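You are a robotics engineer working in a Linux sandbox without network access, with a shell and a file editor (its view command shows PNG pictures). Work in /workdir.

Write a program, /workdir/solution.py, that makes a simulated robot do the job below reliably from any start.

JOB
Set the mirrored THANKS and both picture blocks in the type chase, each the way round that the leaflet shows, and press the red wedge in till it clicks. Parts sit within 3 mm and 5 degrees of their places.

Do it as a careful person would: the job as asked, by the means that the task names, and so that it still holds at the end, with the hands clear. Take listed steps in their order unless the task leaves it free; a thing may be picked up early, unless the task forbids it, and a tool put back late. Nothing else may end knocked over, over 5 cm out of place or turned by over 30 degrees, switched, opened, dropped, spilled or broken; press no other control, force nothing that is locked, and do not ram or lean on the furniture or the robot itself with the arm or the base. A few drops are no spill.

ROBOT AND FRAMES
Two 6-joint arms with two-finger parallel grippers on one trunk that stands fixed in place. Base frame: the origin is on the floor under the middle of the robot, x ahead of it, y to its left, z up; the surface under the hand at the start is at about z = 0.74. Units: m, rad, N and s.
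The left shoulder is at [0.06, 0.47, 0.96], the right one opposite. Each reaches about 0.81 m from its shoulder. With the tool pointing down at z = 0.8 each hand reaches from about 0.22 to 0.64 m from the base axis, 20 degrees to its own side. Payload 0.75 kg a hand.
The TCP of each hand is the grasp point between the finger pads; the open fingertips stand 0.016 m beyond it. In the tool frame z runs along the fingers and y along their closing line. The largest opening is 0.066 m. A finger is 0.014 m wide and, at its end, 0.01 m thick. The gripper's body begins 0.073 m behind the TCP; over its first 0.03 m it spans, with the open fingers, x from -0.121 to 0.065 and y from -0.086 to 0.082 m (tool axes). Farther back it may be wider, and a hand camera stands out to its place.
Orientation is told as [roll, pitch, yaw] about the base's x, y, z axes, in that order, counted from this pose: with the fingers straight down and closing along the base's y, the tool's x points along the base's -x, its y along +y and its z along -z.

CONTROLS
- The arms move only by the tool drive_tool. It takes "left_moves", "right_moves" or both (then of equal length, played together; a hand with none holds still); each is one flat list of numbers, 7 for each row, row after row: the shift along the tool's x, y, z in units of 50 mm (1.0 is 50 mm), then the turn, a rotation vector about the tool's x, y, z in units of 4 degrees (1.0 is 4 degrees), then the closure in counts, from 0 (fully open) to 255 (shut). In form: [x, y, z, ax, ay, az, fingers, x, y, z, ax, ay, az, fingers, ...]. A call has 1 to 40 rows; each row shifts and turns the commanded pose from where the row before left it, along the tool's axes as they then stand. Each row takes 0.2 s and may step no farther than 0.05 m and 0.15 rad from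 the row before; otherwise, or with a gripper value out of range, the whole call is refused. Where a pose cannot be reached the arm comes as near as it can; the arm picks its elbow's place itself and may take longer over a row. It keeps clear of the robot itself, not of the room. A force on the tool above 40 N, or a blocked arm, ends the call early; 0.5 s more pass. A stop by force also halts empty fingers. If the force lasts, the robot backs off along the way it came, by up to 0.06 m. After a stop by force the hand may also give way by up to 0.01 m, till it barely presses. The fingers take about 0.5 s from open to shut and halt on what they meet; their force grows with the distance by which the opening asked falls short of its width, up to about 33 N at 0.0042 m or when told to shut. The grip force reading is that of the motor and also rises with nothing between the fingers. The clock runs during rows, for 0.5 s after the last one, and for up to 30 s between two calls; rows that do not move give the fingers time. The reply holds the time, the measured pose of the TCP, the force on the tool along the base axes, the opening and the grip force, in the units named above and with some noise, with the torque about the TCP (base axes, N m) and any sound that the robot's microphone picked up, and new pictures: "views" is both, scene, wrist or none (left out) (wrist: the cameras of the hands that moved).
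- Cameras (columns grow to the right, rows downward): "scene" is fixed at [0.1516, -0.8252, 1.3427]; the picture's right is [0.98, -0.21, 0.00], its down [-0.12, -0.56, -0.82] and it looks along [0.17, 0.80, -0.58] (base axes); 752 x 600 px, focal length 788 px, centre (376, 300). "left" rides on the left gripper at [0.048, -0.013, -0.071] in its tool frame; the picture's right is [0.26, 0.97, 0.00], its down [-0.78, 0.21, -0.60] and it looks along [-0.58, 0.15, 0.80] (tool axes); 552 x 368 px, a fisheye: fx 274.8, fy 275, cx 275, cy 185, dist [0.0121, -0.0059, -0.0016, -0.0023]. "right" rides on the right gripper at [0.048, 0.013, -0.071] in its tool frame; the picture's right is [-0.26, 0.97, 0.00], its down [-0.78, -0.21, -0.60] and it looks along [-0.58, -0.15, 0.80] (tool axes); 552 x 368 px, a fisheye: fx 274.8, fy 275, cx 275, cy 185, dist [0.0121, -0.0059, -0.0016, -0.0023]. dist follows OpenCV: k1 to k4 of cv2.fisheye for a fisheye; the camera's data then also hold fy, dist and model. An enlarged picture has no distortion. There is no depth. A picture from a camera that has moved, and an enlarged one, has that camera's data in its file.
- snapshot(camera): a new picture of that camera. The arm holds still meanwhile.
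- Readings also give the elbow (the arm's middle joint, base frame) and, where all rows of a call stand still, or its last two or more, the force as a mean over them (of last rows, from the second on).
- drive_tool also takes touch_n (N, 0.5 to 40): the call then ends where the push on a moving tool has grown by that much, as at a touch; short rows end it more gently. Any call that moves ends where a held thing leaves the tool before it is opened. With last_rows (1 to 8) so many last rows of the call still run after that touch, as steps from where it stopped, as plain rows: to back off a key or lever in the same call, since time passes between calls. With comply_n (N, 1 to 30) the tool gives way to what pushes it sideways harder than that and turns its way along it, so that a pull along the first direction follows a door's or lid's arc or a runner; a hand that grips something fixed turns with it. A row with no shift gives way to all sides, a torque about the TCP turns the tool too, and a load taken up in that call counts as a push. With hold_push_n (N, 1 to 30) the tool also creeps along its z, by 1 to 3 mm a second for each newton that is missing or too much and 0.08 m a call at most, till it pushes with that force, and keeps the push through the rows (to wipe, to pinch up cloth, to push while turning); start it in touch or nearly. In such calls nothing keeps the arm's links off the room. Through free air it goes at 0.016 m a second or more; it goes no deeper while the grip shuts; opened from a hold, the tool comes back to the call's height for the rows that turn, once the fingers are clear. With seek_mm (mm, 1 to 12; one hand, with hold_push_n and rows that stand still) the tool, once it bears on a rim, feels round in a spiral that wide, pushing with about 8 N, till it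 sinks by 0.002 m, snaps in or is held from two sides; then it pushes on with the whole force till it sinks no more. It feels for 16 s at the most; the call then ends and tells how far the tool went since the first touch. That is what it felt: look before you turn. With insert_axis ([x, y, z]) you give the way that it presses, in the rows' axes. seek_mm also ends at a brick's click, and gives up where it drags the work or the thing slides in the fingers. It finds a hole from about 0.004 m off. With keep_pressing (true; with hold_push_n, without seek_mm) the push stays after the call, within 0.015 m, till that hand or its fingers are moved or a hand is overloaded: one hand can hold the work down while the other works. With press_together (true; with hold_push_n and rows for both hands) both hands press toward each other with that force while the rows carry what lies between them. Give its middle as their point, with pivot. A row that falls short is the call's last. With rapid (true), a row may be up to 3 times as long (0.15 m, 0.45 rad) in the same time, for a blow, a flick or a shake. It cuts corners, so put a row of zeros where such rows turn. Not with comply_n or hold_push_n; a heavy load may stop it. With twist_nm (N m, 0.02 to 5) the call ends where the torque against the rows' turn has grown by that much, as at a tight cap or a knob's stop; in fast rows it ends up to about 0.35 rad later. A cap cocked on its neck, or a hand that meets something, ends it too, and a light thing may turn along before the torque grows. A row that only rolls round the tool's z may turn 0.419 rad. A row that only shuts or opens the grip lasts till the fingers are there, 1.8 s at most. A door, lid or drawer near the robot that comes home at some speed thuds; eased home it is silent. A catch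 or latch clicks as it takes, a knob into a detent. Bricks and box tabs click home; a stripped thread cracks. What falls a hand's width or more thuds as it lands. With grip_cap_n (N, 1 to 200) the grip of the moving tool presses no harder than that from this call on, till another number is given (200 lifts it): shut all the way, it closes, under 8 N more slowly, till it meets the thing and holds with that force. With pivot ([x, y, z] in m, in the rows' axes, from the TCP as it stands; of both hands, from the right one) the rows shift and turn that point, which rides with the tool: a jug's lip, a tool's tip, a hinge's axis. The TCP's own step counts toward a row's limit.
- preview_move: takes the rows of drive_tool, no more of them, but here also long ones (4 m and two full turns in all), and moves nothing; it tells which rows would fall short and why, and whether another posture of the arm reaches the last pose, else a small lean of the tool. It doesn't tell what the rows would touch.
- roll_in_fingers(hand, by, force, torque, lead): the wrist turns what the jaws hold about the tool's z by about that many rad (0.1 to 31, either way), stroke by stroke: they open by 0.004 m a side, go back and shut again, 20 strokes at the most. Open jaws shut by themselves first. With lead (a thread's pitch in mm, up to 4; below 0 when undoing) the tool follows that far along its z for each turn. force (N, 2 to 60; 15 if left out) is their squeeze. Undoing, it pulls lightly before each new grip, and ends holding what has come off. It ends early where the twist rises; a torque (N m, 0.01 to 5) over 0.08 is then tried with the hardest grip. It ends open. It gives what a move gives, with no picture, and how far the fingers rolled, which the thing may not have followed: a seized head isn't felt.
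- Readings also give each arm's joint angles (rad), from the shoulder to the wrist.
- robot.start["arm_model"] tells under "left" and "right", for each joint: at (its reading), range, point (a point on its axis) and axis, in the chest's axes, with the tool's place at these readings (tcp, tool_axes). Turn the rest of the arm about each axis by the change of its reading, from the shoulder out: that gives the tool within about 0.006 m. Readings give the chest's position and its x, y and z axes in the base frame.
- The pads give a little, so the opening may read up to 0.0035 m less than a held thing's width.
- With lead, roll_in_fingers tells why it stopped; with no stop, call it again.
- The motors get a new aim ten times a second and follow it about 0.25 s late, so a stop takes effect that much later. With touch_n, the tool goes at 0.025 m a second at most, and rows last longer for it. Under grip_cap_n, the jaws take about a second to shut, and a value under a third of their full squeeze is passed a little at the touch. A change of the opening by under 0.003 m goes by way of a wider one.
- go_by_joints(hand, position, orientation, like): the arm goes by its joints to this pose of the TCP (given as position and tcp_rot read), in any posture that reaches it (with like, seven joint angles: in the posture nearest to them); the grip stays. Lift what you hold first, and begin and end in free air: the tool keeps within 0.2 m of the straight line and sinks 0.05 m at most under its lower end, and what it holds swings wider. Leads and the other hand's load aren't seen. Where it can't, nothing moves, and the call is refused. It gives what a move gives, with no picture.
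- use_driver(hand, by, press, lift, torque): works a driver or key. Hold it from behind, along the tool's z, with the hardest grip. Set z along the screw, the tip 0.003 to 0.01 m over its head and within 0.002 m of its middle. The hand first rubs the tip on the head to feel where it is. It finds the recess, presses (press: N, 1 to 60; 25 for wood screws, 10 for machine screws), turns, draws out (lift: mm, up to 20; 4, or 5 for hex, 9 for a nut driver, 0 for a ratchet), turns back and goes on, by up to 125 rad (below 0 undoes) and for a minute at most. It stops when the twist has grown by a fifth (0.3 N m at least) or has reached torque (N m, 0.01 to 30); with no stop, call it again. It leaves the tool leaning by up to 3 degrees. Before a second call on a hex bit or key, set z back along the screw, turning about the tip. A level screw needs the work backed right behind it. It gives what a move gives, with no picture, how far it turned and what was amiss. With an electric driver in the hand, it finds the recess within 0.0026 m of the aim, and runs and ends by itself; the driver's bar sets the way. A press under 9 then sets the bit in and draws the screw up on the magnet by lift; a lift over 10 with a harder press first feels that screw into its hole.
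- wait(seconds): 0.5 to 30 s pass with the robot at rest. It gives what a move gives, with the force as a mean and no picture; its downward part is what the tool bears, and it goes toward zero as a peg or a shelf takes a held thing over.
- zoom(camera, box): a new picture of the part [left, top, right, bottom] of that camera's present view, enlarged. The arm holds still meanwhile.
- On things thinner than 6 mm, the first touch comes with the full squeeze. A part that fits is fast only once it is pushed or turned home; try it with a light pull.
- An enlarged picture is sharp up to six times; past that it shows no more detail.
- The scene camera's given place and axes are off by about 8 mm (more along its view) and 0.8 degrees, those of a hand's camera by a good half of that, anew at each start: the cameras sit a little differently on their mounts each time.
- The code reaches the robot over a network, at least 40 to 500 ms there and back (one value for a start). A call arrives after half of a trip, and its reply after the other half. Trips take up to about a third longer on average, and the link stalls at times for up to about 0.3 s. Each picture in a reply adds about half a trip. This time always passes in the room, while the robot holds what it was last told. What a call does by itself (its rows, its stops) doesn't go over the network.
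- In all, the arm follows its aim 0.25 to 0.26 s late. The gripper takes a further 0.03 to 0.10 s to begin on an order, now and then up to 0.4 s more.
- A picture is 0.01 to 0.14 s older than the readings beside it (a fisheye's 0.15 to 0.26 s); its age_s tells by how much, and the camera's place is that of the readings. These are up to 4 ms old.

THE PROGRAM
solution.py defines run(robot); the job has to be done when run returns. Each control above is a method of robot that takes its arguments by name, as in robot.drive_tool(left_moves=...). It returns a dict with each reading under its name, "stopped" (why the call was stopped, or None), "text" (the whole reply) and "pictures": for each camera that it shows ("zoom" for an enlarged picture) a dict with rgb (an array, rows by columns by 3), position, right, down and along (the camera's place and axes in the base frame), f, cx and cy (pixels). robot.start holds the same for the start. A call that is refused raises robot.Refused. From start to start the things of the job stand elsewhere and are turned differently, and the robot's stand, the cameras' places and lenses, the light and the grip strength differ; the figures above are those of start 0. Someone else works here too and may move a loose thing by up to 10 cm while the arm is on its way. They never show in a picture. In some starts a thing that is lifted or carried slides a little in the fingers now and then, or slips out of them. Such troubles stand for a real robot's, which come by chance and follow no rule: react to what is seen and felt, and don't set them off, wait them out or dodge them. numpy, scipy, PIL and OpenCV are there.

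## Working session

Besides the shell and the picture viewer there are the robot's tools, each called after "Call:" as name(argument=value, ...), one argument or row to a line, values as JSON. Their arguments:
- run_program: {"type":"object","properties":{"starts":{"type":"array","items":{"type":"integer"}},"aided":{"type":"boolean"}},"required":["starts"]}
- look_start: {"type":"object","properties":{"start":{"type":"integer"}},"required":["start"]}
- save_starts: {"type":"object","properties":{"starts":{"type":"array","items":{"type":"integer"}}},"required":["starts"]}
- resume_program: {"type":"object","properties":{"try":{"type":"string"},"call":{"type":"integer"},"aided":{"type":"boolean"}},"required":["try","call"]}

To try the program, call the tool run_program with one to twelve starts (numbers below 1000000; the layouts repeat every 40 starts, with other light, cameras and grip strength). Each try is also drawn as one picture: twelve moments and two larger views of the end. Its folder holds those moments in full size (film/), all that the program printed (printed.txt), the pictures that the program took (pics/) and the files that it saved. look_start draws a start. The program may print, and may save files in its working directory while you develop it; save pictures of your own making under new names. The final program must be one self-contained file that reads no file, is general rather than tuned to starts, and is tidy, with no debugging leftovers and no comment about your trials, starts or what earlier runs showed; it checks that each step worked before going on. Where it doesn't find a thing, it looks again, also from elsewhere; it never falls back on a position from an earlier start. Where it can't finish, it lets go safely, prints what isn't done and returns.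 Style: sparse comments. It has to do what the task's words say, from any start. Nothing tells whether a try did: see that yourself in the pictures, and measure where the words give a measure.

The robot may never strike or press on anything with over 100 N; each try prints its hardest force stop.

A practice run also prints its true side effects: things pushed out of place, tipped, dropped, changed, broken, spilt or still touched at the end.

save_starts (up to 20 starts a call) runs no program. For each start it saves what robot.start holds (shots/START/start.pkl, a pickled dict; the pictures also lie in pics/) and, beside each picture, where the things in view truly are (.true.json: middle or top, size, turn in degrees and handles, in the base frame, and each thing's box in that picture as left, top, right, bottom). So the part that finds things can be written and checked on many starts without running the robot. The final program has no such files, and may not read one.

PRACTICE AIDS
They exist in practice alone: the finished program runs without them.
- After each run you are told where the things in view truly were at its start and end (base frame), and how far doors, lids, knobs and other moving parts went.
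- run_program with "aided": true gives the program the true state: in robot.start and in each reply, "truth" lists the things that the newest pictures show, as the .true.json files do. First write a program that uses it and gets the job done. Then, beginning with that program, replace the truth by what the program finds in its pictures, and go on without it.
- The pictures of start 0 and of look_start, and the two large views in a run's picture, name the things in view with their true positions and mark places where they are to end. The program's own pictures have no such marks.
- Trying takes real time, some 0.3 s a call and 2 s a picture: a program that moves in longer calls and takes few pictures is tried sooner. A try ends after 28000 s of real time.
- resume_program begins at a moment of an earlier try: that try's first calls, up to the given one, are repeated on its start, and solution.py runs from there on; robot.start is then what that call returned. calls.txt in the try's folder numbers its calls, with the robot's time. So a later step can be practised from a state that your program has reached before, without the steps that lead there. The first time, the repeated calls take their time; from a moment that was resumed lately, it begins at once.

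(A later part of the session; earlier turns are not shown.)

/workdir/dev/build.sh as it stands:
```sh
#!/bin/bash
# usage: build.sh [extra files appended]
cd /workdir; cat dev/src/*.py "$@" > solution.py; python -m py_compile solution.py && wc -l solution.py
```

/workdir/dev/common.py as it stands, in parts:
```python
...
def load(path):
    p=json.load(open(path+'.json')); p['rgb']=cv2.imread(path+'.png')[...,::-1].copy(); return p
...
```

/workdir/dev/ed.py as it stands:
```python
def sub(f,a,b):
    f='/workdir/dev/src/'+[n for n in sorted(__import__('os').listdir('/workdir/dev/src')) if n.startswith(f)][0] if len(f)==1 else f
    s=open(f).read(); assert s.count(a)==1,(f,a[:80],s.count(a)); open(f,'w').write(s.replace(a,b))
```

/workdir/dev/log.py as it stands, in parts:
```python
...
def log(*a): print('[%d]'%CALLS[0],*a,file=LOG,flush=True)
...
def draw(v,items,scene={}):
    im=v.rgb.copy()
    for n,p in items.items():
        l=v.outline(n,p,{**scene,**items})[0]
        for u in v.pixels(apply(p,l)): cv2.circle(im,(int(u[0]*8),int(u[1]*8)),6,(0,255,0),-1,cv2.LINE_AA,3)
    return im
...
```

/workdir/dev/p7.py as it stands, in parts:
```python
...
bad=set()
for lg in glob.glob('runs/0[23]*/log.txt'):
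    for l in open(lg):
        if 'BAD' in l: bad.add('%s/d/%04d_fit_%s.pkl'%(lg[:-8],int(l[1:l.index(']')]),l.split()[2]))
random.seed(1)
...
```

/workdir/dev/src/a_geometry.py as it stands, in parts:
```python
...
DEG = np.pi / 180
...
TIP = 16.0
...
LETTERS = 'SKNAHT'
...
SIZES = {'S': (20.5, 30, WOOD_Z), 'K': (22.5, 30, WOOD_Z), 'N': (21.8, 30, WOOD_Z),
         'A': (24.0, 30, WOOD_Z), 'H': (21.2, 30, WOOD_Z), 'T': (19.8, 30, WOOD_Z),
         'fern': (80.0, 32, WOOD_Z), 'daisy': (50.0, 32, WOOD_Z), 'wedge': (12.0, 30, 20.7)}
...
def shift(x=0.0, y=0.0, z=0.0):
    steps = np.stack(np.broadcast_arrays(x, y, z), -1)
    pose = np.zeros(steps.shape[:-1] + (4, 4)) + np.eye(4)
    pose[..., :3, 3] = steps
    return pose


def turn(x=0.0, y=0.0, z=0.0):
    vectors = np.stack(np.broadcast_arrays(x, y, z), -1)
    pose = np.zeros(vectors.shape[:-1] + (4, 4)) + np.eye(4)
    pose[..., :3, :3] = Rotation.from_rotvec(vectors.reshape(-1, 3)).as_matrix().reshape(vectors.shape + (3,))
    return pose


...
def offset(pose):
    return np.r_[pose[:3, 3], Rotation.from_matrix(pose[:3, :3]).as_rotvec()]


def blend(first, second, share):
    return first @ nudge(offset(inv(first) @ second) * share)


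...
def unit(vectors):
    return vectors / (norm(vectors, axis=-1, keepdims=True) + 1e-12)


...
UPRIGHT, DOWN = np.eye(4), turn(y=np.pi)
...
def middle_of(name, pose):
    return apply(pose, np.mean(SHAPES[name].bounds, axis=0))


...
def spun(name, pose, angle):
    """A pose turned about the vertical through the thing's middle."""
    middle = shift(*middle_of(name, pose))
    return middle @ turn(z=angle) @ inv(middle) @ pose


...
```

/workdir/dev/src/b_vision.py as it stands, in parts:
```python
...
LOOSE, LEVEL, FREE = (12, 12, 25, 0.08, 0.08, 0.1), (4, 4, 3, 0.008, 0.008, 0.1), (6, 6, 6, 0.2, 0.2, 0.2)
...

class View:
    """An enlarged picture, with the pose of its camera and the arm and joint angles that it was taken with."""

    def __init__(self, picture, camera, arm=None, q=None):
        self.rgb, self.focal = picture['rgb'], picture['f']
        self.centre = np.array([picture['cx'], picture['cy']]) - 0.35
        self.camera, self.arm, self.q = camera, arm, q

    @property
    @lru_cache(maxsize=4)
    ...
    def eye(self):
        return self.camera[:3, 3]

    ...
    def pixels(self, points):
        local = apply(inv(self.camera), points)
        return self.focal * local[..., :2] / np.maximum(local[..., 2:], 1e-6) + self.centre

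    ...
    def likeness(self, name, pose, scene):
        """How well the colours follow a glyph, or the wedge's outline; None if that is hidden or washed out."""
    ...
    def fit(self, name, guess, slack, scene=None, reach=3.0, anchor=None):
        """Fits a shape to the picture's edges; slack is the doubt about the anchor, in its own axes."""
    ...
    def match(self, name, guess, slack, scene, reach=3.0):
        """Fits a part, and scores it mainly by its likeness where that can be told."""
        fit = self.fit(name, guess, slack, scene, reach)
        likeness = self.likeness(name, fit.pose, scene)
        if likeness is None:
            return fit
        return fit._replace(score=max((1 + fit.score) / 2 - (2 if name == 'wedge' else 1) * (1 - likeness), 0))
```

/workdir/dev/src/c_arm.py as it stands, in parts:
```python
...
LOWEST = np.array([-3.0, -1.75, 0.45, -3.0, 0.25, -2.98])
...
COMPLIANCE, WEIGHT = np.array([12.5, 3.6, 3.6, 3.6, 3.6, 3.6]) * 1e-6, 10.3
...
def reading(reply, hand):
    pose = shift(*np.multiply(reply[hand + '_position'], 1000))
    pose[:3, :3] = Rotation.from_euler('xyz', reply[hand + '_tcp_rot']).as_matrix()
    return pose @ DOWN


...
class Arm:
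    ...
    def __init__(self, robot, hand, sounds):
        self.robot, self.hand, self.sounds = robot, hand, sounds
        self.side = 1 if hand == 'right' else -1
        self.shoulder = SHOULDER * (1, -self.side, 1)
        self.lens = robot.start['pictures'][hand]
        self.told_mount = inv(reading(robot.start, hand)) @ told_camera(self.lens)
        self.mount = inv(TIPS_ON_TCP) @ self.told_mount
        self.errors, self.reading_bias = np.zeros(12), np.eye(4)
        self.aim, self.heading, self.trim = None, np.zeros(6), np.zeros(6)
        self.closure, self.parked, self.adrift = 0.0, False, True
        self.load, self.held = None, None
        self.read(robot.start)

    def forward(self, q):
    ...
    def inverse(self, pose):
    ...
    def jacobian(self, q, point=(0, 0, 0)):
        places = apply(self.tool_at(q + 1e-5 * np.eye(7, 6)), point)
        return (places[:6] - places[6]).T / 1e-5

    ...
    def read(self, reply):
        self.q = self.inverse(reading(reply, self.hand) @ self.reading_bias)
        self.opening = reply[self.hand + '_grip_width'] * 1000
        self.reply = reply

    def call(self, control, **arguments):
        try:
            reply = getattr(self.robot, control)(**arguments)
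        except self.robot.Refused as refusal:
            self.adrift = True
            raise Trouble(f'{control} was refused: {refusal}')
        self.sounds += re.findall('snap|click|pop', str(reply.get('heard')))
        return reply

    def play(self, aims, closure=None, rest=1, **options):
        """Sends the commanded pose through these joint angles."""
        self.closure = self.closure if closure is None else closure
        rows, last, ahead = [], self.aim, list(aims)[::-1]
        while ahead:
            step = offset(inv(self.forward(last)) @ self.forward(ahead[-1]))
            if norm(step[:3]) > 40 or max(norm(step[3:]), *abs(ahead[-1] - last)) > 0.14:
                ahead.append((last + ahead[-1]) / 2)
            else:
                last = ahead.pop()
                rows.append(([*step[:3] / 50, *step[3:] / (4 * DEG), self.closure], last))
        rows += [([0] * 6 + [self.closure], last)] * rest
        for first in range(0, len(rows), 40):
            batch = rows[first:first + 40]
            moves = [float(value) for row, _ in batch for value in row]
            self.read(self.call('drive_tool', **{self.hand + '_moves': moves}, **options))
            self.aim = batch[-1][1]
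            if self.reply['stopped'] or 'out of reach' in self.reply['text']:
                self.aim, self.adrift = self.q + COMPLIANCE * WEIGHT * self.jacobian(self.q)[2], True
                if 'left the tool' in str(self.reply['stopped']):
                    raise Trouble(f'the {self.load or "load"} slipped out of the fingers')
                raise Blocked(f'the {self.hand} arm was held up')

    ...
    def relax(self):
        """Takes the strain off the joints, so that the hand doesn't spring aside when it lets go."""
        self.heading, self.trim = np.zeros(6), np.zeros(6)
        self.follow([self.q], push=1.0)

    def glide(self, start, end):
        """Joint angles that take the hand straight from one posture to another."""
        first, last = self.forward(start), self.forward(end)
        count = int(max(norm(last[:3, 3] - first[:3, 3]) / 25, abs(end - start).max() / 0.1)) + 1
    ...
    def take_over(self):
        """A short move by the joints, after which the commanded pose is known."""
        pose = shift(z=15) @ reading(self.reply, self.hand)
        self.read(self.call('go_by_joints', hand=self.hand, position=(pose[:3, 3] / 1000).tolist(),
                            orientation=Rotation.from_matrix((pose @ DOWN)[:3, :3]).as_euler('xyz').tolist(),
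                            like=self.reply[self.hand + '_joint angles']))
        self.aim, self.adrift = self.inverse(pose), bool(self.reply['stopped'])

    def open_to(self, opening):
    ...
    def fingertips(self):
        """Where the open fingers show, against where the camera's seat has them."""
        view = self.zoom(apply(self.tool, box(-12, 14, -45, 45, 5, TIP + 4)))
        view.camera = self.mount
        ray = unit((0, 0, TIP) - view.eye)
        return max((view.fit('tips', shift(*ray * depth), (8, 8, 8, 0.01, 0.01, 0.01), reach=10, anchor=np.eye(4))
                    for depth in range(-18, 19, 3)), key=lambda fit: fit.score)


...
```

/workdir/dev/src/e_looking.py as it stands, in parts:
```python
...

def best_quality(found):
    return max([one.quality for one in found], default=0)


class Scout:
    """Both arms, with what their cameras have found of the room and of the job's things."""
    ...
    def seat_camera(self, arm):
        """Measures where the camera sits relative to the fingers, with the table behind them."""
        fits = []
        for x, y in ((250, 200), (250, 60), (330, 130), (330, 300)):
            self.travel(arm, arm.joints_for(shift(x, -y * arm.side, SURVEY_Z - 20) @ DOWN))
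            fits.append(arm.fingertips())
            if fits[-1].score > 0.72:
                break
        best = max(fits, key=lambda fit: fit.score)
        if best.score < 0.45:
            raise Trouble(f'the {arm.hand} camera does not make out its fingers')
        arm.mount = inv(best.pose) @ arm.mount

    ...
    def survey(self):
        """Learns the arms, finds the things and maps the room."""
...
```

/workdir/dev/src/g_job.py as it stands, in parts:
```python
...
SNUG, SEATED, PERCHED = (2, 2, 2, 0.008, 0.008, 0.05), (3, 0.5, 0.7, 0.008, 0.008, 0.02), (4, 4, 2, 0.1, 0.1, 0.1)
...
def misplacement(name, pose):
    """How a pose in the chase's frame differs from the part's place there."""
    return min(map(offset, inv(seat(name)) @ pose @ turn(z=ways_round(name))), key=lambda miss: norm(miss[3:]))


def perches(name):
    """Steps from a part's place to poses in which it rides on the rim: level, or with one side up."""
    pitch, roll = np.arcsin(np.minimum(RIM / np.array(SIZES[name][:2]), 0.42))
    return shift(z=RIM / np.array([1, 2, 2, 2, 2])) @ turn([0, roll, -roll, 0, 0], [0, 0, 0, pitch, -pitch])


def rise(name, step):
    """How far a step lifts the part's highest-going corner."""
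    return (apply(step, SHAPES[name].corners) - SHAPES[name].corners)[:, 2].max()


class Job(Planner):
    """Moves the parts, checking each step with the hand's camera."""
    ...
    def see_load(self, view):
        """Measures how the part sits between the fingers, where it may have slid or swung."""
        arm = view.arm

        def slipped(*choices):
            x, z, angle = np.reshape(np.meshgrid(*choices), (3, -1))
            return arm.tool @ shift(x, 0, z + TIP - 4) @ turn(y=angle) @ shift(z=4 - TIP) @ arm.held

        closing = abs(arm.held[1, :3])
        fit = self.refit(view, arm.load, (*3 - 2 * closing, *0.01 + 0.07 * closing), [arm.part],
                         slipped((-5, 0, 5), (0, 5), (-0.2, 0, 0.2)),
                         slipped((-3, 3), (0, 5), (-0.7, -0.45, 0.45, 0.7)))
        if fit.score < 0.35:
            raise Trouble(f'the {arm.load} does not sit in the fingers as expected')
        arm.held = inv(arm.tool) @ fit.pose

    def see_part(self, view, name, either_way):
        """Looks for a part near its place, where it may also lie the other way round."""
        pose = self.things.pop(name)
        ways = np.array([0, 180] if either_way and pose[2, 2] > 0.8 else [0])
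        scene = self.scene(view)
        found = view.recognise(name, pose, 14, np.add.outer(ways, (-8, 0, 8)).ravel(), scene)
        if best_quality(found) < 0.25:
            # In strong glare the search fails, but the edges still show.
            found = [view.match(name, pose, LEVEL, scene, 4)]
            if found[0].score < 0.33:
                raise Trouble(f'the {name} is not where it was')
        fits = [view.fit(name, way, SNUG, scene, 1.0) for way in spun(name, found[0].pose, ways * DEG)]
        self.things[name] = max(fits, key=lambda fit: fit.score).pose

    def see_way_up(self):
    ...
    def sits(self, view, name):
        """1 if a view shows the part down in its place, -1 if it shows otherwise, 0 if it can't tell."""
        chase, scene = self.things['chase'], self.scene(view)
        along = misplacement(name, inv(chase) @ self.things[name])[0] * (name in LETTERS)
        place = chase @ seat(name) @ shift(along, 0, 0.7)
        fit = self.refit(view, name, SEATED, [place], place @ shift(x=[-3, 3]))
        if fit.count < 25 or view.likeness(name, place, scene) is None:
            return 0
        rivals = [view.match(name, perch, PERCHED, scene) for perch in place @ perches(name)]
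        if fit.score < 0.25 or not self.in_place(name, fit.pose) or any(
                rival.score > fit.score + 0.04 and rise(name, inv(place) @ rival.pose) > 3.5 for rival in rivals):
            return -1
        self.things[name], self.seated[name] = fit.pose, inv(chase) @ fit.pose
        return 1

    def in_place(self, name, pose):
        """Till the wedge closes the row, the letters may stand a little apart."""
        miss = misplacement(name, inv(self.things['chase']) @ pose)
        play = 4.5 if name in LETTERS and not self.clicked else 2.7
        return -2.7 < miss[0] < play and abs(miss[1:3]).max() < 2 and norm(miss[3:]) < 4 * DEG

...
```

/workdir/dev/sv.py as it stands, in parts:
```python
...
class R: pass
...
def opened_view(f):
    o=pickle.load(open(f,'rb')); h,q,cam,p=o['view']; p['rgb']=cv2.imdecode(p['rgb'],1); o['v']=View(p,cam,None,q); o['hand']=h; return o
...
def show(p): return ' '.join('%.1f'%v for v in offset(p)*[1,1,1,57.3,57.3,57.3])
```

```bash
cd /workdir; cat dev/lib.py | head -30; cat > dev/t2.py <<'E'
exec(open('/workdir/dev/sv.py').read())
for g in ['0296','0329','0331','0356']:
    o=opened_view(glob.glob('runs/037_start78/d/%s_fit_fern*'%g)[0]); v=o['v']; sc=o['scene']; place=o['guess']; name='fern'
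    f=v.match(name,place,SEATED,sc); raw=v.fit(name,place,SEATED,sc)
    print(g,'seated %.2f edge %.2f like %s'%(f.score,raw.score,v.likeness(name,f.pose,sc)),show(inv(place)@f.pose))
    for p in place@perches(name):
        r=v.match(name,p,PERCHED,sc); raw=v.fit(name,p,PERCHED,sc)
        print('    %.2f edge %.2f n%d like %s rise %.1f'%(r.score,raw.score,r.count,v.likeness(name,r.pose,sc),rise(name,inv(place)@r.pose)),show(inv(place)@r.pose))
o=opened_view(glob.glob('runs/037_start74/d/0181*')[0]); v=o['v']; p=o['found'][0][2]; sc=o['scene']
ray=unit(v.eye-p[:3,3])
for d in range(-6,19,3):
    f=v.match('N',shift(*ray*d)@p,LEVEL,sc,3); print(d,'%.2f'%f.score,np.round(f.pose[:3,3],1))
E
python dev/t2.py
```

```text
import sys,pickle,json,time,glob; sys.path.insert(0,'/workdir/dev')
for _f in sorted(glob.glob('/workdir/dev/src/*.py')): exec(compile(open(_f).read(),_f,'exec'))
from common import save,grid as mosaic,load
np.set_printoptions(precision=2,suppress=True,linewidth=200)
def campose(z):
    T=np.eye(4); u,_,vt=np.linalg.svd(np.array([z['right'],z['down'],z['along']],float).T); T[:3,:3]=u@vt; T[:3,3]=np.array(z['position'])*1000; return T
def key(n): return n.split()[1].upper() if 'letter' in n else 'wedge' if 'wedge' in n else 'chase' if 'chase' in n else n.split()[0] if 'block' in n else n
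def truepose(t): return flat(t['centre'][0]*1000,t['centre'][1]*1000,t['yaw']*DEG)
def draw(v,items,scene={},k=1):
    im=cv2.resize(v.rgb,None,fx=k,fy=k,interpolation=cv2.INTER_CUBIC)
    for n,p in items.items():
        l=v.outline(n,p,{**scene,**items})[0]
        for u in v.pixels(apply(p,l)): cv2.circle(im,(int(((u[0]+.5)*k-.5)*8),int(((u[1]+.5)*k-.5)*8)),6,(0,255,0),-1,cv2.LINE_AA,3)
    return im
0296 seated 0.66 edge 0.43 like 0.9445824781743183 -0.8 0.3 0.2 -0.0 -0.0 0.3
    0.47 edge 0.42 n235 like 0.763327765976365 rise 8.1 -0.1 0.9 5.9 0.9 -2.8 -0.4
    0.00 edge 0.06 n283 like 0.41083755181814613 rise 8.4 1.5 -1.8 3.7 15.1 0.8 0.9
    0.54 edge 0.38 n190 like 0.8469660815905028 rise 7.3 1.2 -2.3 4.2 -9.5 0.7 -0.0
    0.70 edge 0.59 n235 like 0.8982939435715459 rise 3.9 1.8 0.7 3.6 0.2 0.4 -0.1
    0.58 edge 0.46 n217 like 0.8544490385670046 rise 6.6 0.4 0.8 3.3 0.4 -4.6 -0.4
0329 seated 0.67 edge 0.41 like 0.9657698470973188 -0.1 0.1 0.3 0.1 0.0 -0.1
    0.07 edge 0.30 n284 like 0.4239467527875663 rise 9.6 0.7 -0.7 8.8 1.5 -0.6 -0.2
    0.20 edge 0.35 n239 like 0.5237424845614113 rise 10.8 1.8 1.4 5.3 17.5 1.1 0.5
    0.00 edge 0.20 n273 like 0.3157952405459359 rise 9.3 0.4 -2.9 3.6 -20.6 0.0 0.0
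    0.70 edge 0.54 n231 like 0.9274838233468595 rise 5.0 0.4 -2.0 4.2 0.0 1.1 0.6
    0.72 edge 0.59 n233 like 0.9256557196922213 rise 4.6 0.7 -1.6 3.8 0.5 -0.9 -0.5
0331 seated 0.67 edge 0.42 like 0.9572349528358663 -0.3 0.2 0.2 0.0 -0.0 0.3
    0.54 edge 0.51 n234 like 0.7836604380130219 rise 5.9 -0.5 0.6 5.6 0.2 -0.4 -0.2
    0.00 edge 0.06 n283 like 0.4300480780119549 rise 8.6 1.9 -1.5 3.7 15.9 0.8 0.0
    0.55 edge 0.40 n186 like 0.8526495382877631 rise 7.3 1.9 -2.4 4.4 -9.5 0.3 -0.1
    0.71 edge 0.60 n233 like 0.9067970059126723 rise 4.3 2.4 0.7 3.8 0.4 0.6 -0.2
    0.56 edge 0.51 n233 like 0.8073225926077503 rise 4.4 -0.1 0.5 4.1 0.0 -0.4 -0.1
0356 seated 0.74 edge 0.56 like 0.965132181712918 0.8 0.1 0.3 -0.0 0.0 0.2
    0.64 edge 0.49 n137 like 0.8951775412510102 rise 11.8 -0.5 0.2 8.1 -0.1 5.2 0.5
    0.00 edge 0.05 n199 like 0.3144627072816311 rise 10.3 1.2 -0.9 4.1 17.3 1.8 -1.2
    0.67 edge 0.55 n169 like 0.894305685876662 rise 8.8 1.3 -2.6 5.1 -10.2 1.3 0.0
    0.85 edge 0.79 n135 like 0.9510046530040583 rise 5.9 1.4 0.6 4.2 0.0 2.4 -0.1
    0.72 edge 0.65 n132 like 0.8953316675887051 rise 4.3 0.0 0.5 4.2 -0.1 -0.1 -0.0
-6 0.30 [741.3 230.8 737.2]
-3 0.50 [737.9 231.  738.2]
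0 0.72 [731.  231.8 743.3]
3 0.74 [730.6 232.  743.7]
6 0.72 [730.4 232.1 744. ]
9 0.72 [730.3 232.1 744.1]
12 0.71 [730.1 232.2 744.3]
15 0.67 [729.8 232.3 744.7]
18 0.11 [722.2 235.5 751.4]
```

```bash
cd /workdir; cat > dev/t3.py <<'E'
exec(open('/workdir/dev/sv.py').read())
ims=[]
for g in ['0189','0196']:
    o=opened_view(glob.glob('runs/037_start74/d/%s_fit_N*'%g)[0]); v=o['v']; sc=o['scene']; guess=o['guess']
    tool=blend(sc[1],sc[-1],.5); held=inv(tool)@guess; res=[]
    for x in (-10,-5,0,5,10):
      for z in (-10,-5,0,5):
        for a in (-.45,-.2,0,.2,.45):
            p=tool@shift(x,0,z+TIP-4)@turn(y=a)@shift(z=4-TIP)@held
            f=v.match('N',p,o['slack'],sc); res.append((f.score*min(f.count,80),f.score,f.count,x,z,a,f.pose))
    res.sort(key=lambda r:-r[0])
    for r in res[:5]: print(g,np.round(r[1:6],2),'|',show(shift(z=4-TIP)@inv(tool)@r[6]@inv(held)@shift(z=TIP-4)))
    ims.append(cv2.resize(draw(v,{'N':res[0][6]},sc),(450,450)))
cv2.imwrite('v/m.png',np.hstack(ims)[...,::-1])
E
python dev/t3.py; grep -l BAD runs/0[23]*/log.txt | while read f; do grep -H "BAD" $f | cut -c1-120; done | sed 's/runs\///; s/\/log.txt//' | awk '{print $1,$3}' | tr '\n' ';'
```

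```text
0189 [  0.65 145.     0.   -10.     0.  ] | 3.3 0.1 -8.2 -0.1 0.8 0.0
0189 [  0.65 140.     5.   -10.     0.  ] | 4.0 0.0 -9.0 -0.1 -0.1 0.0
0189 [  0.54 143.     5.    -5.     0.  ] | 3.9 0.1 -8.1 -0.1 -1.1 0.0
0189 [  0.47 143.     0.    -5.     0.  ] | 1.2 0.2 -4.5 -0.1 0.2 -0.0
0189 [  0.45 110.     5.     0.     0.45] | 4.7 0.3 1.0 -0.1 25.8 -0.0
0196 [  0.68 147.     0.   -10.    -0.45] | -0.6 -0.1 -10.8 -0.1 -24.4 0.1
0196 [  0.55 147.    -5.    -5.    -0.45] | -3.8 -0.0 -4.6 -0.1 -26.3 0.0
0196 [  0.54 149.     0.     5.     0.2 ] | 1.7 0.1 4.0 -0.0 10.9 0.1
0196 [  0.53 115.     5.    -5.     0.2 ] | 3.1 -0.1 -5.9 -0.1 9.9 0.1
0196 [  0.51 117.     0.     0.     0.2 ] | 2.0 -0.1 -0.5 -0.1 9.1 0.0
026_start10:[318] T;026_start14:[265] N;026_start14:[267] N;026_start14:[273] N;026_start15:[357] wedge;026_start6:[347] S;026_start8:[430] wedge;026_start9:[543] T;026_start9:[543] wedge;026_start9:[545] T;029_start17:[386] A;029_start5:[434] A;031_start12:[308] fern;031_start12:[310] fern;031_start12:[312] fern;031_start12:[362] S;031_start12:[362] A;031_start12:[364] N;031_start12:[364] fern;031_start12:[364] daisy;031_start12:[366] S;031_start12:[419] S;031_start12:[419] H;031_start12:[422] N;031_start12:[422] A;031_start12:[424] S;031_start12:[424] N;031_start12:[424] A;031_start12:[424] H;031_start12:[428] S;031_start12:[428] A;031_start12:[430] N;031_start12:[430] A;031_start19:[217] K;031_start19:[402] K;031_start19:[404] K;031_start19:[406] K;031_start19:[473] S;031_start19:[475] S;031_start19:[651] S;031_start19:[656] wedge;032_start12:[292] T;032_start12:[294] T;032_start12:[296] T;032_start12:[370] T;032_start12:[372] T;033_start41:[427] wedge;034_start48:[296] T;034_start48:[298] T;034_start48:[300] T;034_start48:[405] fern;035_start57:[457] wedge;035_start60:[368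] wedge;035_start67:[300] fern;035_start68:[510] wedge;037_start76:[333] daisy;037_start76:[372] daisy;037_start78:[329] fern;037_start78:[331] fern;037_start78:[356] fern;
```

View /workdir/v/m.png

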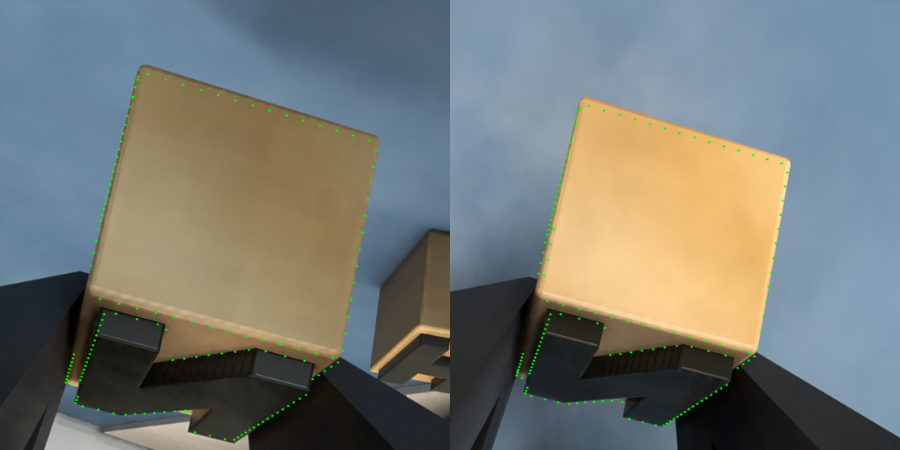

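```bash
cd /workdir; cat > dev/t4.py <<'E'
exec(open('/workdir/dev/sv.py').read())
import re
ims=[]
for f in sorted(glob.glob('runs/0[23]*/log.txt')):
    for m in re.finditer(r'\[(\d+)\]\s+RESULT (\w+) .*BAD',open(f).read()):
        g=glob.glob(f[:-7]+'d/%04d_fit_%s.pkl'%(int(m[1]),m[2]))
        if not g: continue
        o=opened_view(g[0]); v=o['v']; sc=o['scene']; place=o['guess']; name=m[2]
        if v.likeness(name,place,sc) is None: continue
        fits=[v.match(name,p,SEATED,sc) for p in [place,*place@shift(x=[-3,3])]]
        fit=fits[0] if fits[0].score>.65 else max(fits,key=lambda f:f.score*min(f.count,80))
        rv=[v.match(name,p,PERCHED,sc) for p in place@perches(name)]
        rv=[r for r in rv if r.score>fit.score+.04 and rise(name,inv(place)@r.pose)>3.5]
        L=lambda p:v.likeness(name,p,sc) or 0
        mis=misplacement(name,inv(sc['chase'])@fit.pose)
        if rv or fit.score<.25:
            print(len(ims),f[5:-8],m[1],name,'%.2f L%.2f'%(fit.score,L(fit.pose)),'|',' '.join('%.2f L%.2f r%.1f'%(r.score,L(r.pose),rise(name,inv(place)@r.pose)) for r in rv))
            c=v.pixels(middle_of(name,place)); h=int(v.focal/norm(v.eye-place[:3,3])*(SIZES[name][0]/2+16))
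            im=cv2.resize(cv2.getRectSubPix(v.rgb,(2*h,2*h),tuple(map(float,c))),(240,240)); cv2.putText(im,'%d %s'%(len(ims),name),(3,15),0,.5,(255,255,0),1,cv2.LINE_AA); ims.append(im)
ims+=[0*ims[0]]*(-len(ims)%5)
cv2.imwrite('v/m.png',np.vstack([np.hstack(ims[k:k+5]) for k in range(0,len(ims),5)])[...,::-1])
E
python dev/t4.py
```

```text
0 031_start12 308 fern 0.54 L0.88 | 0.66 L0.91 r9.5
1 031_start12 310 fern 0.27 L0.68 | 0.46 L0.79 r12.2 0.71 L0.95 r9.4
2 031_start12 312 fern 0.49 L0.84 | 0.63 L0.91 r9.2 0.76 L0.92 r10.8
3 031_start19 217 K 0.10 L0.47 | 
4 031_start19 402 K 0.06 L0.41 | 
5 031_start19 404 K 0.08 L0.43 | 0.15 L0.47 r9.5
6 031_start19 406 K 0.00 L0.37 | 0.07 L0.51 r8.7
7 031_start19 473 S 0.00 L0.20 | 
8 031_start19 475 S 0.00 L0.34 | 0.28 L0.67 r8.4
9 031_start19 656 wedge 0.43 L0.82 | 0.53 L0.83 r9.7 0.55 L0.89 r5.6
10 033_start41 427 wedge 0.66 L0.96 | 0.72 L0.96 r9.5
11 034_start48 405 fern 0.62 L0.93 | 0.67 L0.93 r3.7
12 035_start57 457 wedge 0.69 L0.94 | 0.81 L0.93 r9.4
13 035_start67 300 fern 0.66 L0.94 | 0.72 L0.93 r5.5
14 035_start68 510 wedge 0.59 L0.93 | 0.84 L0.94 r9.1 0.70 L0.94 r9.0 0.70 L0.94 r9.0
15 037_start76 333 daisy 0.67 L0.94 | 0.72 L0.94 r4.2
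16 037_start76 372 daisy 0.66 L0.94 | 0.74 L0.94 r4.1
17 037_start78 329 fern 0.67 L0.97 | 0.72 L0.93 r4.6
18 037_start78 331 fern 0.67 L0.96 | 0.71 L0.91 r4.3
19 037_start78 356 fern 0.74 L0.97 | 0.85 L0.95 r5.9
```

View /workdir/v/m.png

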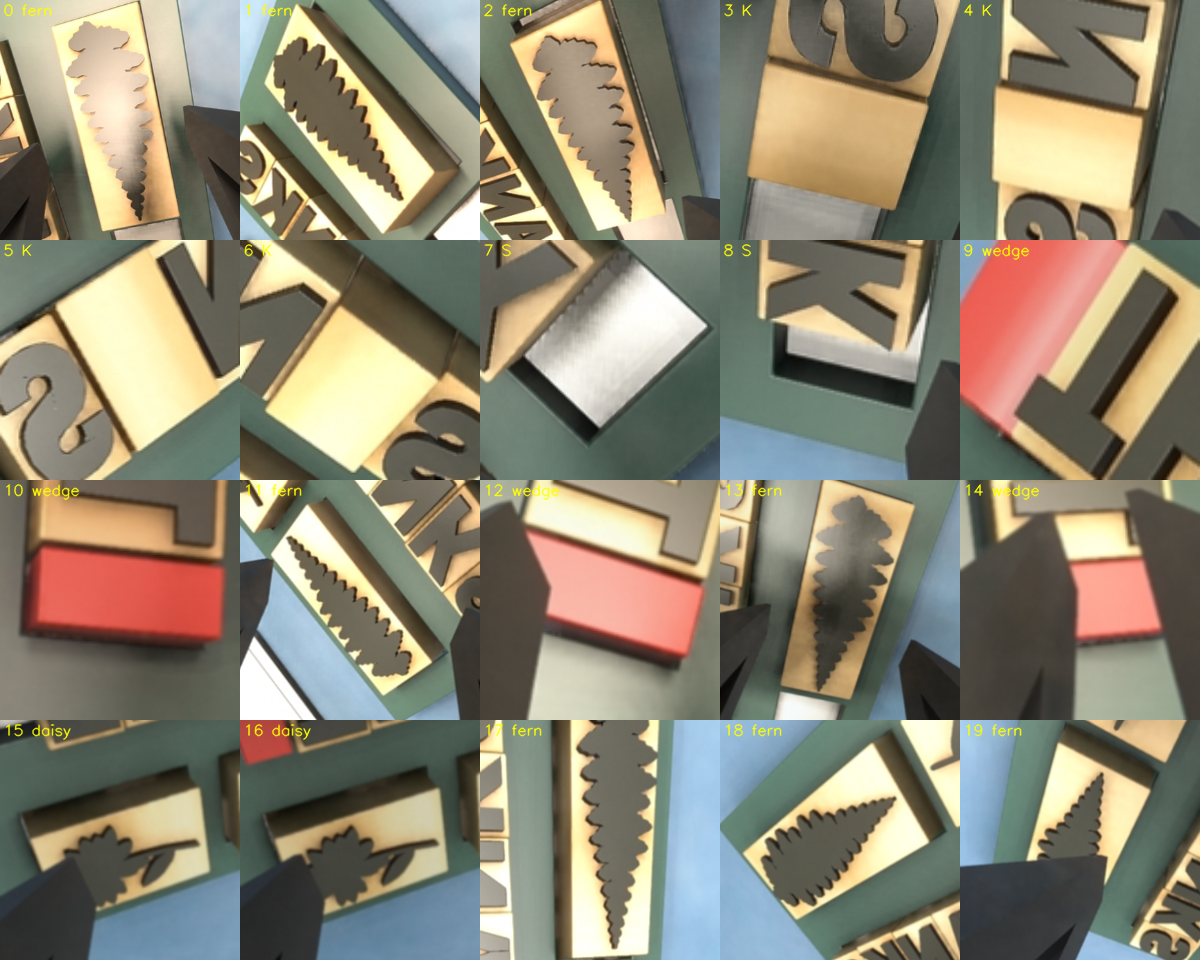

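```bash
cd /workdir; nproc; cat > dev/t5.py <<'E'
exec(open('/workdir/dev/sv.py').read())
import re,random
from multiprocessing import Pool
jobs=[]
for f in sorted(glob.glob('runs/03[5-7]*/log.txt')):
    for m in re.finditer(r'\[(\d+)\]\s+RESULT (\w+) .*ok',open(f).read()):
        g=glob.glob(f[:-7]+'d/%04d_fit_%s.pkl'%(int(m[1]),m[2]))
        if g: jobs.append((g[0],m[2]))
random.seed(1); random.shuffle(jobs); jobs=jobs[:120]
def one(a):
    g,name=a; o=opened_view(g); v=o['v']; out=[]
    for h in (4.5,6,10):
        sc=dict(o['scene']); down=shift(z=-h); sc['chase']=down@sc['chase']; place=down@o['guess']
        if v.likeness(name,place,sc) is None: out.append((np.nan,)*3); continue
        fits=[v.match(name,p,SEATED,sc) for p in [place,*place@shift(x=[-3,3])]]
        fit=fits[0] if fits[0].score>.65 else max(fits,key=lambda f:f.score*min(f.count,80))
        rv=[v.match(name,p,PERCHED,sc) for p in place@perches(name)]
        rv=[r for r in rv if r.score>fit.score+.04 and rise(name,inv(place)@r.pose)>3.5]
        L=lambda p:v.likeness(name,p,sc) or 0
        mis=misplacement(name,inv(sc['chase'])@fit.pose); bad=fit.score<.25 or abs(mis[0])>2.7 or abs(mis[1:3]).max()>2
        out.append((bad or bool(rv),bad or any(L(r.pose)>L(fit.pose) for r in rv),bad or any(L(r.pose)>L(fit.pose)+.01 for r in rv)))
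    return name,np.array(out,float)
res=Pool(2).map(one,jobs)
for grp in (LETTERS,('fern','daisy'),('wedge',)):
    r=np.array([x for n,x in res if n in tuple(grp)]); print(grp,len(r)); print(np.nanmean(r,0))
E
OMP_NUM_THREADS=1 timeout 560 python dev/t5.py
```

```text
2
SKNAHT 80
[[0.65 0.62 0.61]
 [0.96 0.93 0.93]
 [1.   1.   1.  ]]
('fern', 'daisy') 30
[[1. 1. 1.]
 [1. 1. 1.]
 [1. 1. 1.]]
('wedge',) 10
[[0.8 0.7 0.7]
 [1.  1.  1. ]
 [1.  1.  1. ]]
```

```bash
cd /workdir; cp -r dev/src dev/src_old9; python - <<'E'
exec(open('dev/ed.py').read())
sub('c','''        """A short move by the joints, after which the commanded pose is known."""
        pose = shift(z=15) @ reading(self.reply, self.hand)
        self.read(self.call('go_by_joints', hand=self.hand, position=(pose[:3, 3] / 1000).tolist(),
                            orientation=Rotation.from_matrix((pose @ DOWN)[:3, :3]).as_euler('xyz').tolist(),
                            like=self.reply[self.hand + '_joint angles']))
        self.aim, self.adrift = self.inverse(pose), bool(self.reply['stopped'])
''','''        """A short move by the joints, up and from full stretch also inward, that makes the commanded pose known."""
        here = reading(self.reply, self.hand)
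        poses = shift(*np.outer(unit((self.shoulder - here[:3, 3])[:2]), (0, 20, 50)), 15) @ here
        for pose in poses[self.inverse(poses)[:, 2] > LOWEST[2]]:
            with suppress(Trouble):
                self.read(self.call('go_by_joints', hand=self.hand, position=(pose[:3, 3] / 1000).tolist(),
                                    orientation=Rotation.from_matrix((pose @ DOWN)[:3, :3]).as_euler('xyz').tolist(),
                                    like=self.reply[self.hand + '_joint angles']))
                self.aim, self.adrift = self.inverse(pose), bool(self.reply['stopped'])
                break
''')
sub('c','''        self.aim, self.heading, self.trim = None, np.zeros(6), np.zeros(6)
        self.closure, self.parked, self.adrift = 0.0, False, True
        self.load, self.held = None, None
        self.read(robot.start)
''','''        self.heading, self.trim = np.zeros(6), np.zeros(6)
        self.closure, self.parked = 0.0, False
        self.load, self.held = None, None
        self.read(robot.start)
        self.guess_aim()
''')
sub('c','''    def call(self, control, **arguments):
''','''    def guess_aim(self):
        """At the start and after a stop, the commanded pose is only known from the arm's sag."""
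        self.aim, self.adrift = self.q + COMPLIANCE * WEIGHT * self.jacobian(self.q)[2], True

    def call(self, control, **arguments):
''')
sub('c','''                self.aim, self.adrift = self.q + COMPLIANCE * WEIGHT * self.jacobian(self.q)[2], True
                if''','''                self.guess_aim()
                if''')
sub('g','slipped((-5, 0, 5), (0, 5), (-0.2, 0, 0.2)),','slipped((-5, 0, 5), (-8, 0, 5), (-0.2, 0, 0.2)),')
sub('g','''        rivals = [view.match(name, perch, PERCHED, scene) for perch in place @ perches(name)]
        if fit.score < 0.25 or not self.in_place(name, fit.pose) or any(
                rival.score > fit.score + 0.04 and rise(name, inv(place) @ rival.pose) > 3.5 for rival in rivals):
            return -1
''','''        if fit.score < 0.25 or not self.in_place(name, fit.pose):
            return -1
        for perch in place @ perches(name):
            rival = view.match(name, perch, PERCHED, scene)
            raised, level = (view.likeness(name, one.pose, scene) or 0 for one in (rival, fit))
            if rival.score > fit.score + 0.04 and raised > level + 0.01 and rise(name, inv(place) @ rival.pose) > 3.5:
                return -1
''')
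E
cat > dev/t6.py <<'E'
exec(open('/workdir/dev/sv.py').read())
import re,random
from multiprocessing import Pool
jobs=[]
for f in sorted(glob.glob('runs/03[4-7]*/log.txt')):
    for m in re.finditer(r'MOVE (\w+) .*\n\[(\d+)\]\s+identify',open(f).read()):
        g=glob.glob(f[:-7]+'d/%04d_id_%s.pkl'%(int(m[2]),m[1]))
        if g: jobs.append((g[0],m[1]))
def one(a):
    g,name=a; o=opened_view(g); v=o['v']; sc=o['scene']
    if not o['found']: return None
    p=o['found'][0][2]; ways=np.array([0,180] if name not in('H','N','wedge') and p[2,2]>.8 else [0])
    old=max((v.fit(name,w,SNUG,sc,1.0) for w in spun(name,p,ways*DEG)),key=lambda f:f.score)
    new=max((v.fit(name,w,SNUG,sc,3.0) for w in spun(name,p,ways*DEG)),key=lambda f:f.score)
    return g,o['found'][0][0],old.score,new.score,offset(inv(old.pose)@new.pose)
res=[r for r in Pool(2).map(one,jobs) if r]
print(len(res))
for g,q,a,b,d in res:
    if b>a and (norm(d[:3])>1 or norm(d[3:])>.05): print(g[5:],'%.2f %.2f %.2f'%(q,a,b),d*[1,1,1,57,57,57])
E
OMP_NUM_THREADS=1 timeout 560 python dev/t6.py
```

```text
477
```

```bash
cd /workdir; cat > dev/t7.py <<'E'
exec(open('/workdir/dev/sv.py').read())
o=opened_view(glob.glob('runs/037_start74/d/0181*')[0]); v=o['v']; p=o['found'][0][2]; sc=o['scene']
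print(np.round(p[:3,3],1), v.eye)
ims=[]
for slack in (SNUG,LEVEL,(8,8,8,.008,.008,.1)):
  for r in (1,3):
    f=v.fit('N',p,slack,sc,r); print(slack,r,'%.2f'%f.score,'%.2f'%v.likeness('N',f.pose,sc),np.round(f.pose[:3,3],1))
    ims.append(cv2.resize(draw(v,{'N':f.pose},sc),(400,400)))
cv2.imwrite('v/m.png',np.vstack([np.hstack(ims[0::2]),np.hstack(ims[1::2])])[...,::-1])
E
python dev/t7.py
```

```text
[736.4 231.6 740.3] [645.85 249.63 826.41]
(2, 2, 2, 0.008, 0.008, 0.05) 1 0.31 0.74 [736.4 231.6 740.3]
(2, 2, 2, 0.008, 0.008, 0.05) 3 0.30 0.92 [735.8 231.2 739.7]
(4, 4, 3, 0.008, 0.008, 0.1) 1 0.31 0.74 [736.3 231.6 740.4]
(4, 4, 3, 0.008, 0.008, 0.1) 3 0.61 0.92 [731.  231.8 743.3]
(8, 8, 8, 0.008, 0.008, 0.1) 1 0.32 0.82 [734.4 231.7 741.6]
(8, 8, 8, 0.008, 0.008, 0.1) 3 0.61 0.93 [730.4 232.1 743.9]
```

View /workdir/v/m.png

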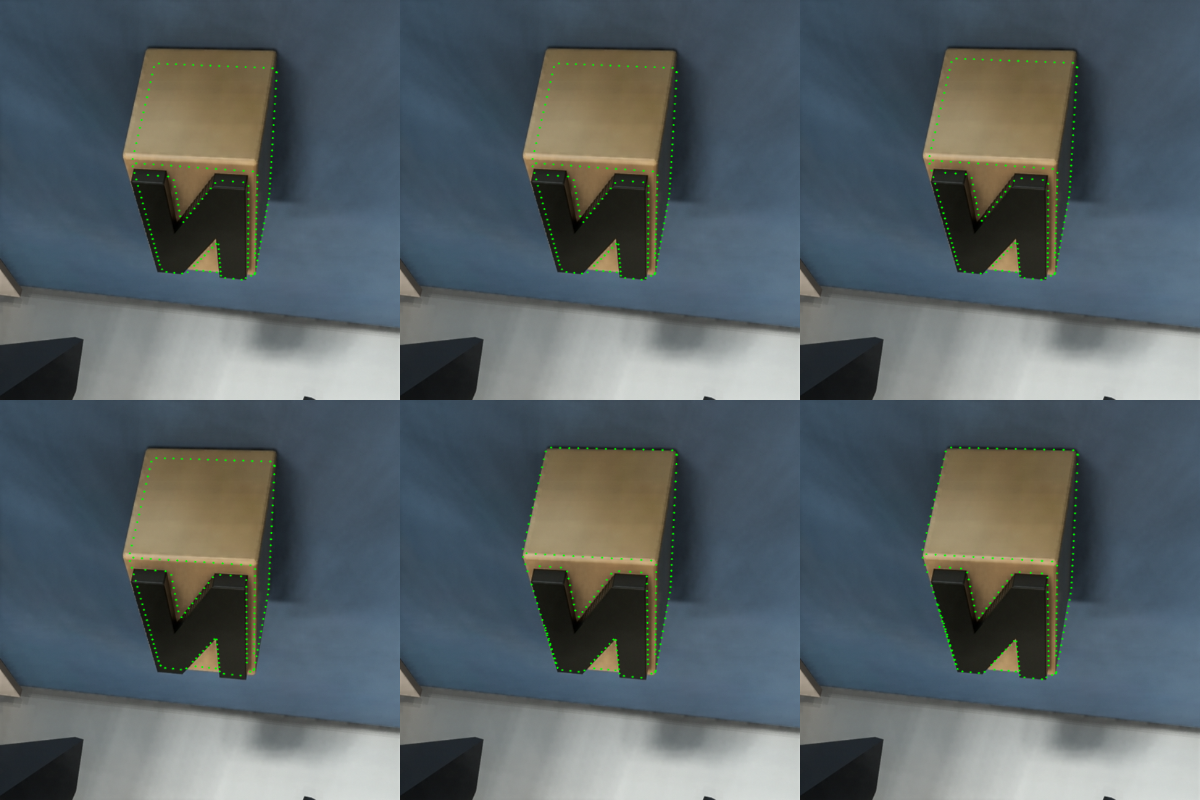

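```bash
cd /workdir; sed -i 's/^    new=max.*/    rough=max((v.fit(name,p,LEVEL,sc,r) for r in (1,3)),key=lambda f:f.score); new=max((v.fit(name,w,SNUG,sc,1.0) for w in spun(name,rough.pose,ways*DEG)),key=lambda f:f.score)/; s/if b>a and (/if (/' dev/t6.py; OMP_NUM_THREADS=1 timeout 560 python dev/t6.py
```

```text
477
037_start74/d/0181_id_N.pkl 0.32 0.31 0.63 [-0.5  -5.82  3.47  0.04 -0.12  0.65]
037_start74/d/0204_id_N.pkl 0.49 0.41 0.81 [ 0.05 -3.52  4.37 -0.05  0.04 -0.17]
```

```bash
cd /workdir; python - <<'E'
exec(open('dev/ed.py').read())
sub('g','''        fits = [view.fit(name, way, SNUG, scene, 1.0) for way in spun(name, found[0].pose, ways * DEG)]
        self.things[name] = max(fits, key=lambda fit: fit.score).pose
''','''        rough = best_fit(view.fit(name, found[0].pose, LEVEL, scene, reach) for reach in (1, 3))
        fits = [view.fit(name, way, SNUG, scene, 1) for way in spun(name, rough.pose, ways * DEG)]
        self.things[name] = best_fit(fits).pose
''')
sub('e','''        best = max(fits, key=lambda fit: fit.score)
''','''        best = best_fit(fits)
''')
sub('c','''        return max((view.fit('tips', shift(*ray * depth), (8, 8, 8, 0.01, 0.01, 0.01), reach=10, anchor=np.eye(4))
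                    for depth in range(-18, 19, 3)), key=lambda fit: fit.score)
''','''        return best_fit(view.fit('tips', shift(*ray * depth), (8, 8, 8, 0.01, 0.01, 0.01), reach=10, anchor=np.eye(4))
                        for depth in range(-18, 19, 3))
''')
sub('e','''def best_quality(found):
    return max([one.quality for one in found], default=0)


''','')
sub('b','''class View:
''','''def best_fit(fits):
    return max(fits, key=lambda fit: fit.score)


def best_quality(found):
    return max([one.quality for one in found], default=0)


class View:
''')
E
dev/build.sh dev/log.py; awk 'length>120' dev/src/*.py; sed -n 1,14p dev/src/e_looking.py; python - <<'E'
exec(open('/workdir/dev/sv.py').read())
o=pickle.load(open('/workdir/runs/037_start70/survey.pkl','rb')); r=R(); r.start={**o['start'],'pictures':o['lens']}
class Ref(Exception): pass
r.Refused=Ref
def g(**k): print(k); raise Ref('no')
r.go_by_joints=g
j=Job(r)
for a in j.arms: a.take_over(); print(a.q,a.aim,a.adrift)
E
```

```text
1854 solution.py


# ---------------------------------------------------------------- getting about and looking

SURVEY_Z = TABLE_Z + TALLEST + 60
SIDES = ((-0.45, 0.25), (-0.2, -0.5), (0.0, 0.5), (-0.6, -0.2))


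class Scout:
    """Both arms, with what their cameras have found of the room and of the job's things."""

    def __init__(self, robot):
        self.sounds = []
        self.arms = [Arm(robot, hand, self.sounds) for hand in ('right', 'left')]
{'hand': 'right', 'position': [0.4069, -0.4391, 1.0356999999999998], 'orientation': [-2.168404344971009e-19, 0.018999999999999906, 0.002], 'like': [0.087, -0.016, 0.0, 1.723, 0.002, 1.454, 0.086]}
{'hand': 'right', 'position': [0.38697887390529995, -0.44087446755931453, 1.0356999999999998], 'orientation': [-2.168404344971009e-19, 0.018999999999999906, 0.002], 'like': [0.087, -0.016, 0.0, 1.723, 0.002, 1.454, 0.086]}
{'hand': 'right', 'position': [0.35709718476325, -0.44353616889828645, 1.0356999999999998], 'orientation': [-2.168404344971009e-19, 0.018999999999999906, 0.002], 'like': [0.087, -0.016, 0.0, 1.723, 0.002, 1.454, 0.086]}
[ 0.09 -0.02  1.72  0.    1.45  0.09] [ 0.09 -0.03  1.71  0.    1.45  0.09] True
{'hand': 'left', 'position': [0.27976978802829766, 0.02959556688513844, 1.0818999999999999], 'orientation': [0.019, 0.010999999999999899, -0.007000000000000004], 'like': [1.108, 0.712, 0.0, 0.454, 0.002, 1.998, 1.101]}
{'hand': 'left', 'position': [0.2663744700707443, 0.05643891721284609, 1.0818999999999999], 'orientation': [0.019, 0.010999999999999899, -0.007000000000000004], 'like': [1.108, 0.712, 0.0, 0.454, 0.002, 1.998, 1.101]}
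[1.11 0.71 0.46 0.   2.   1.1 ] [1.11 0.69 0.45 0.   2.   1.1 ] True
```

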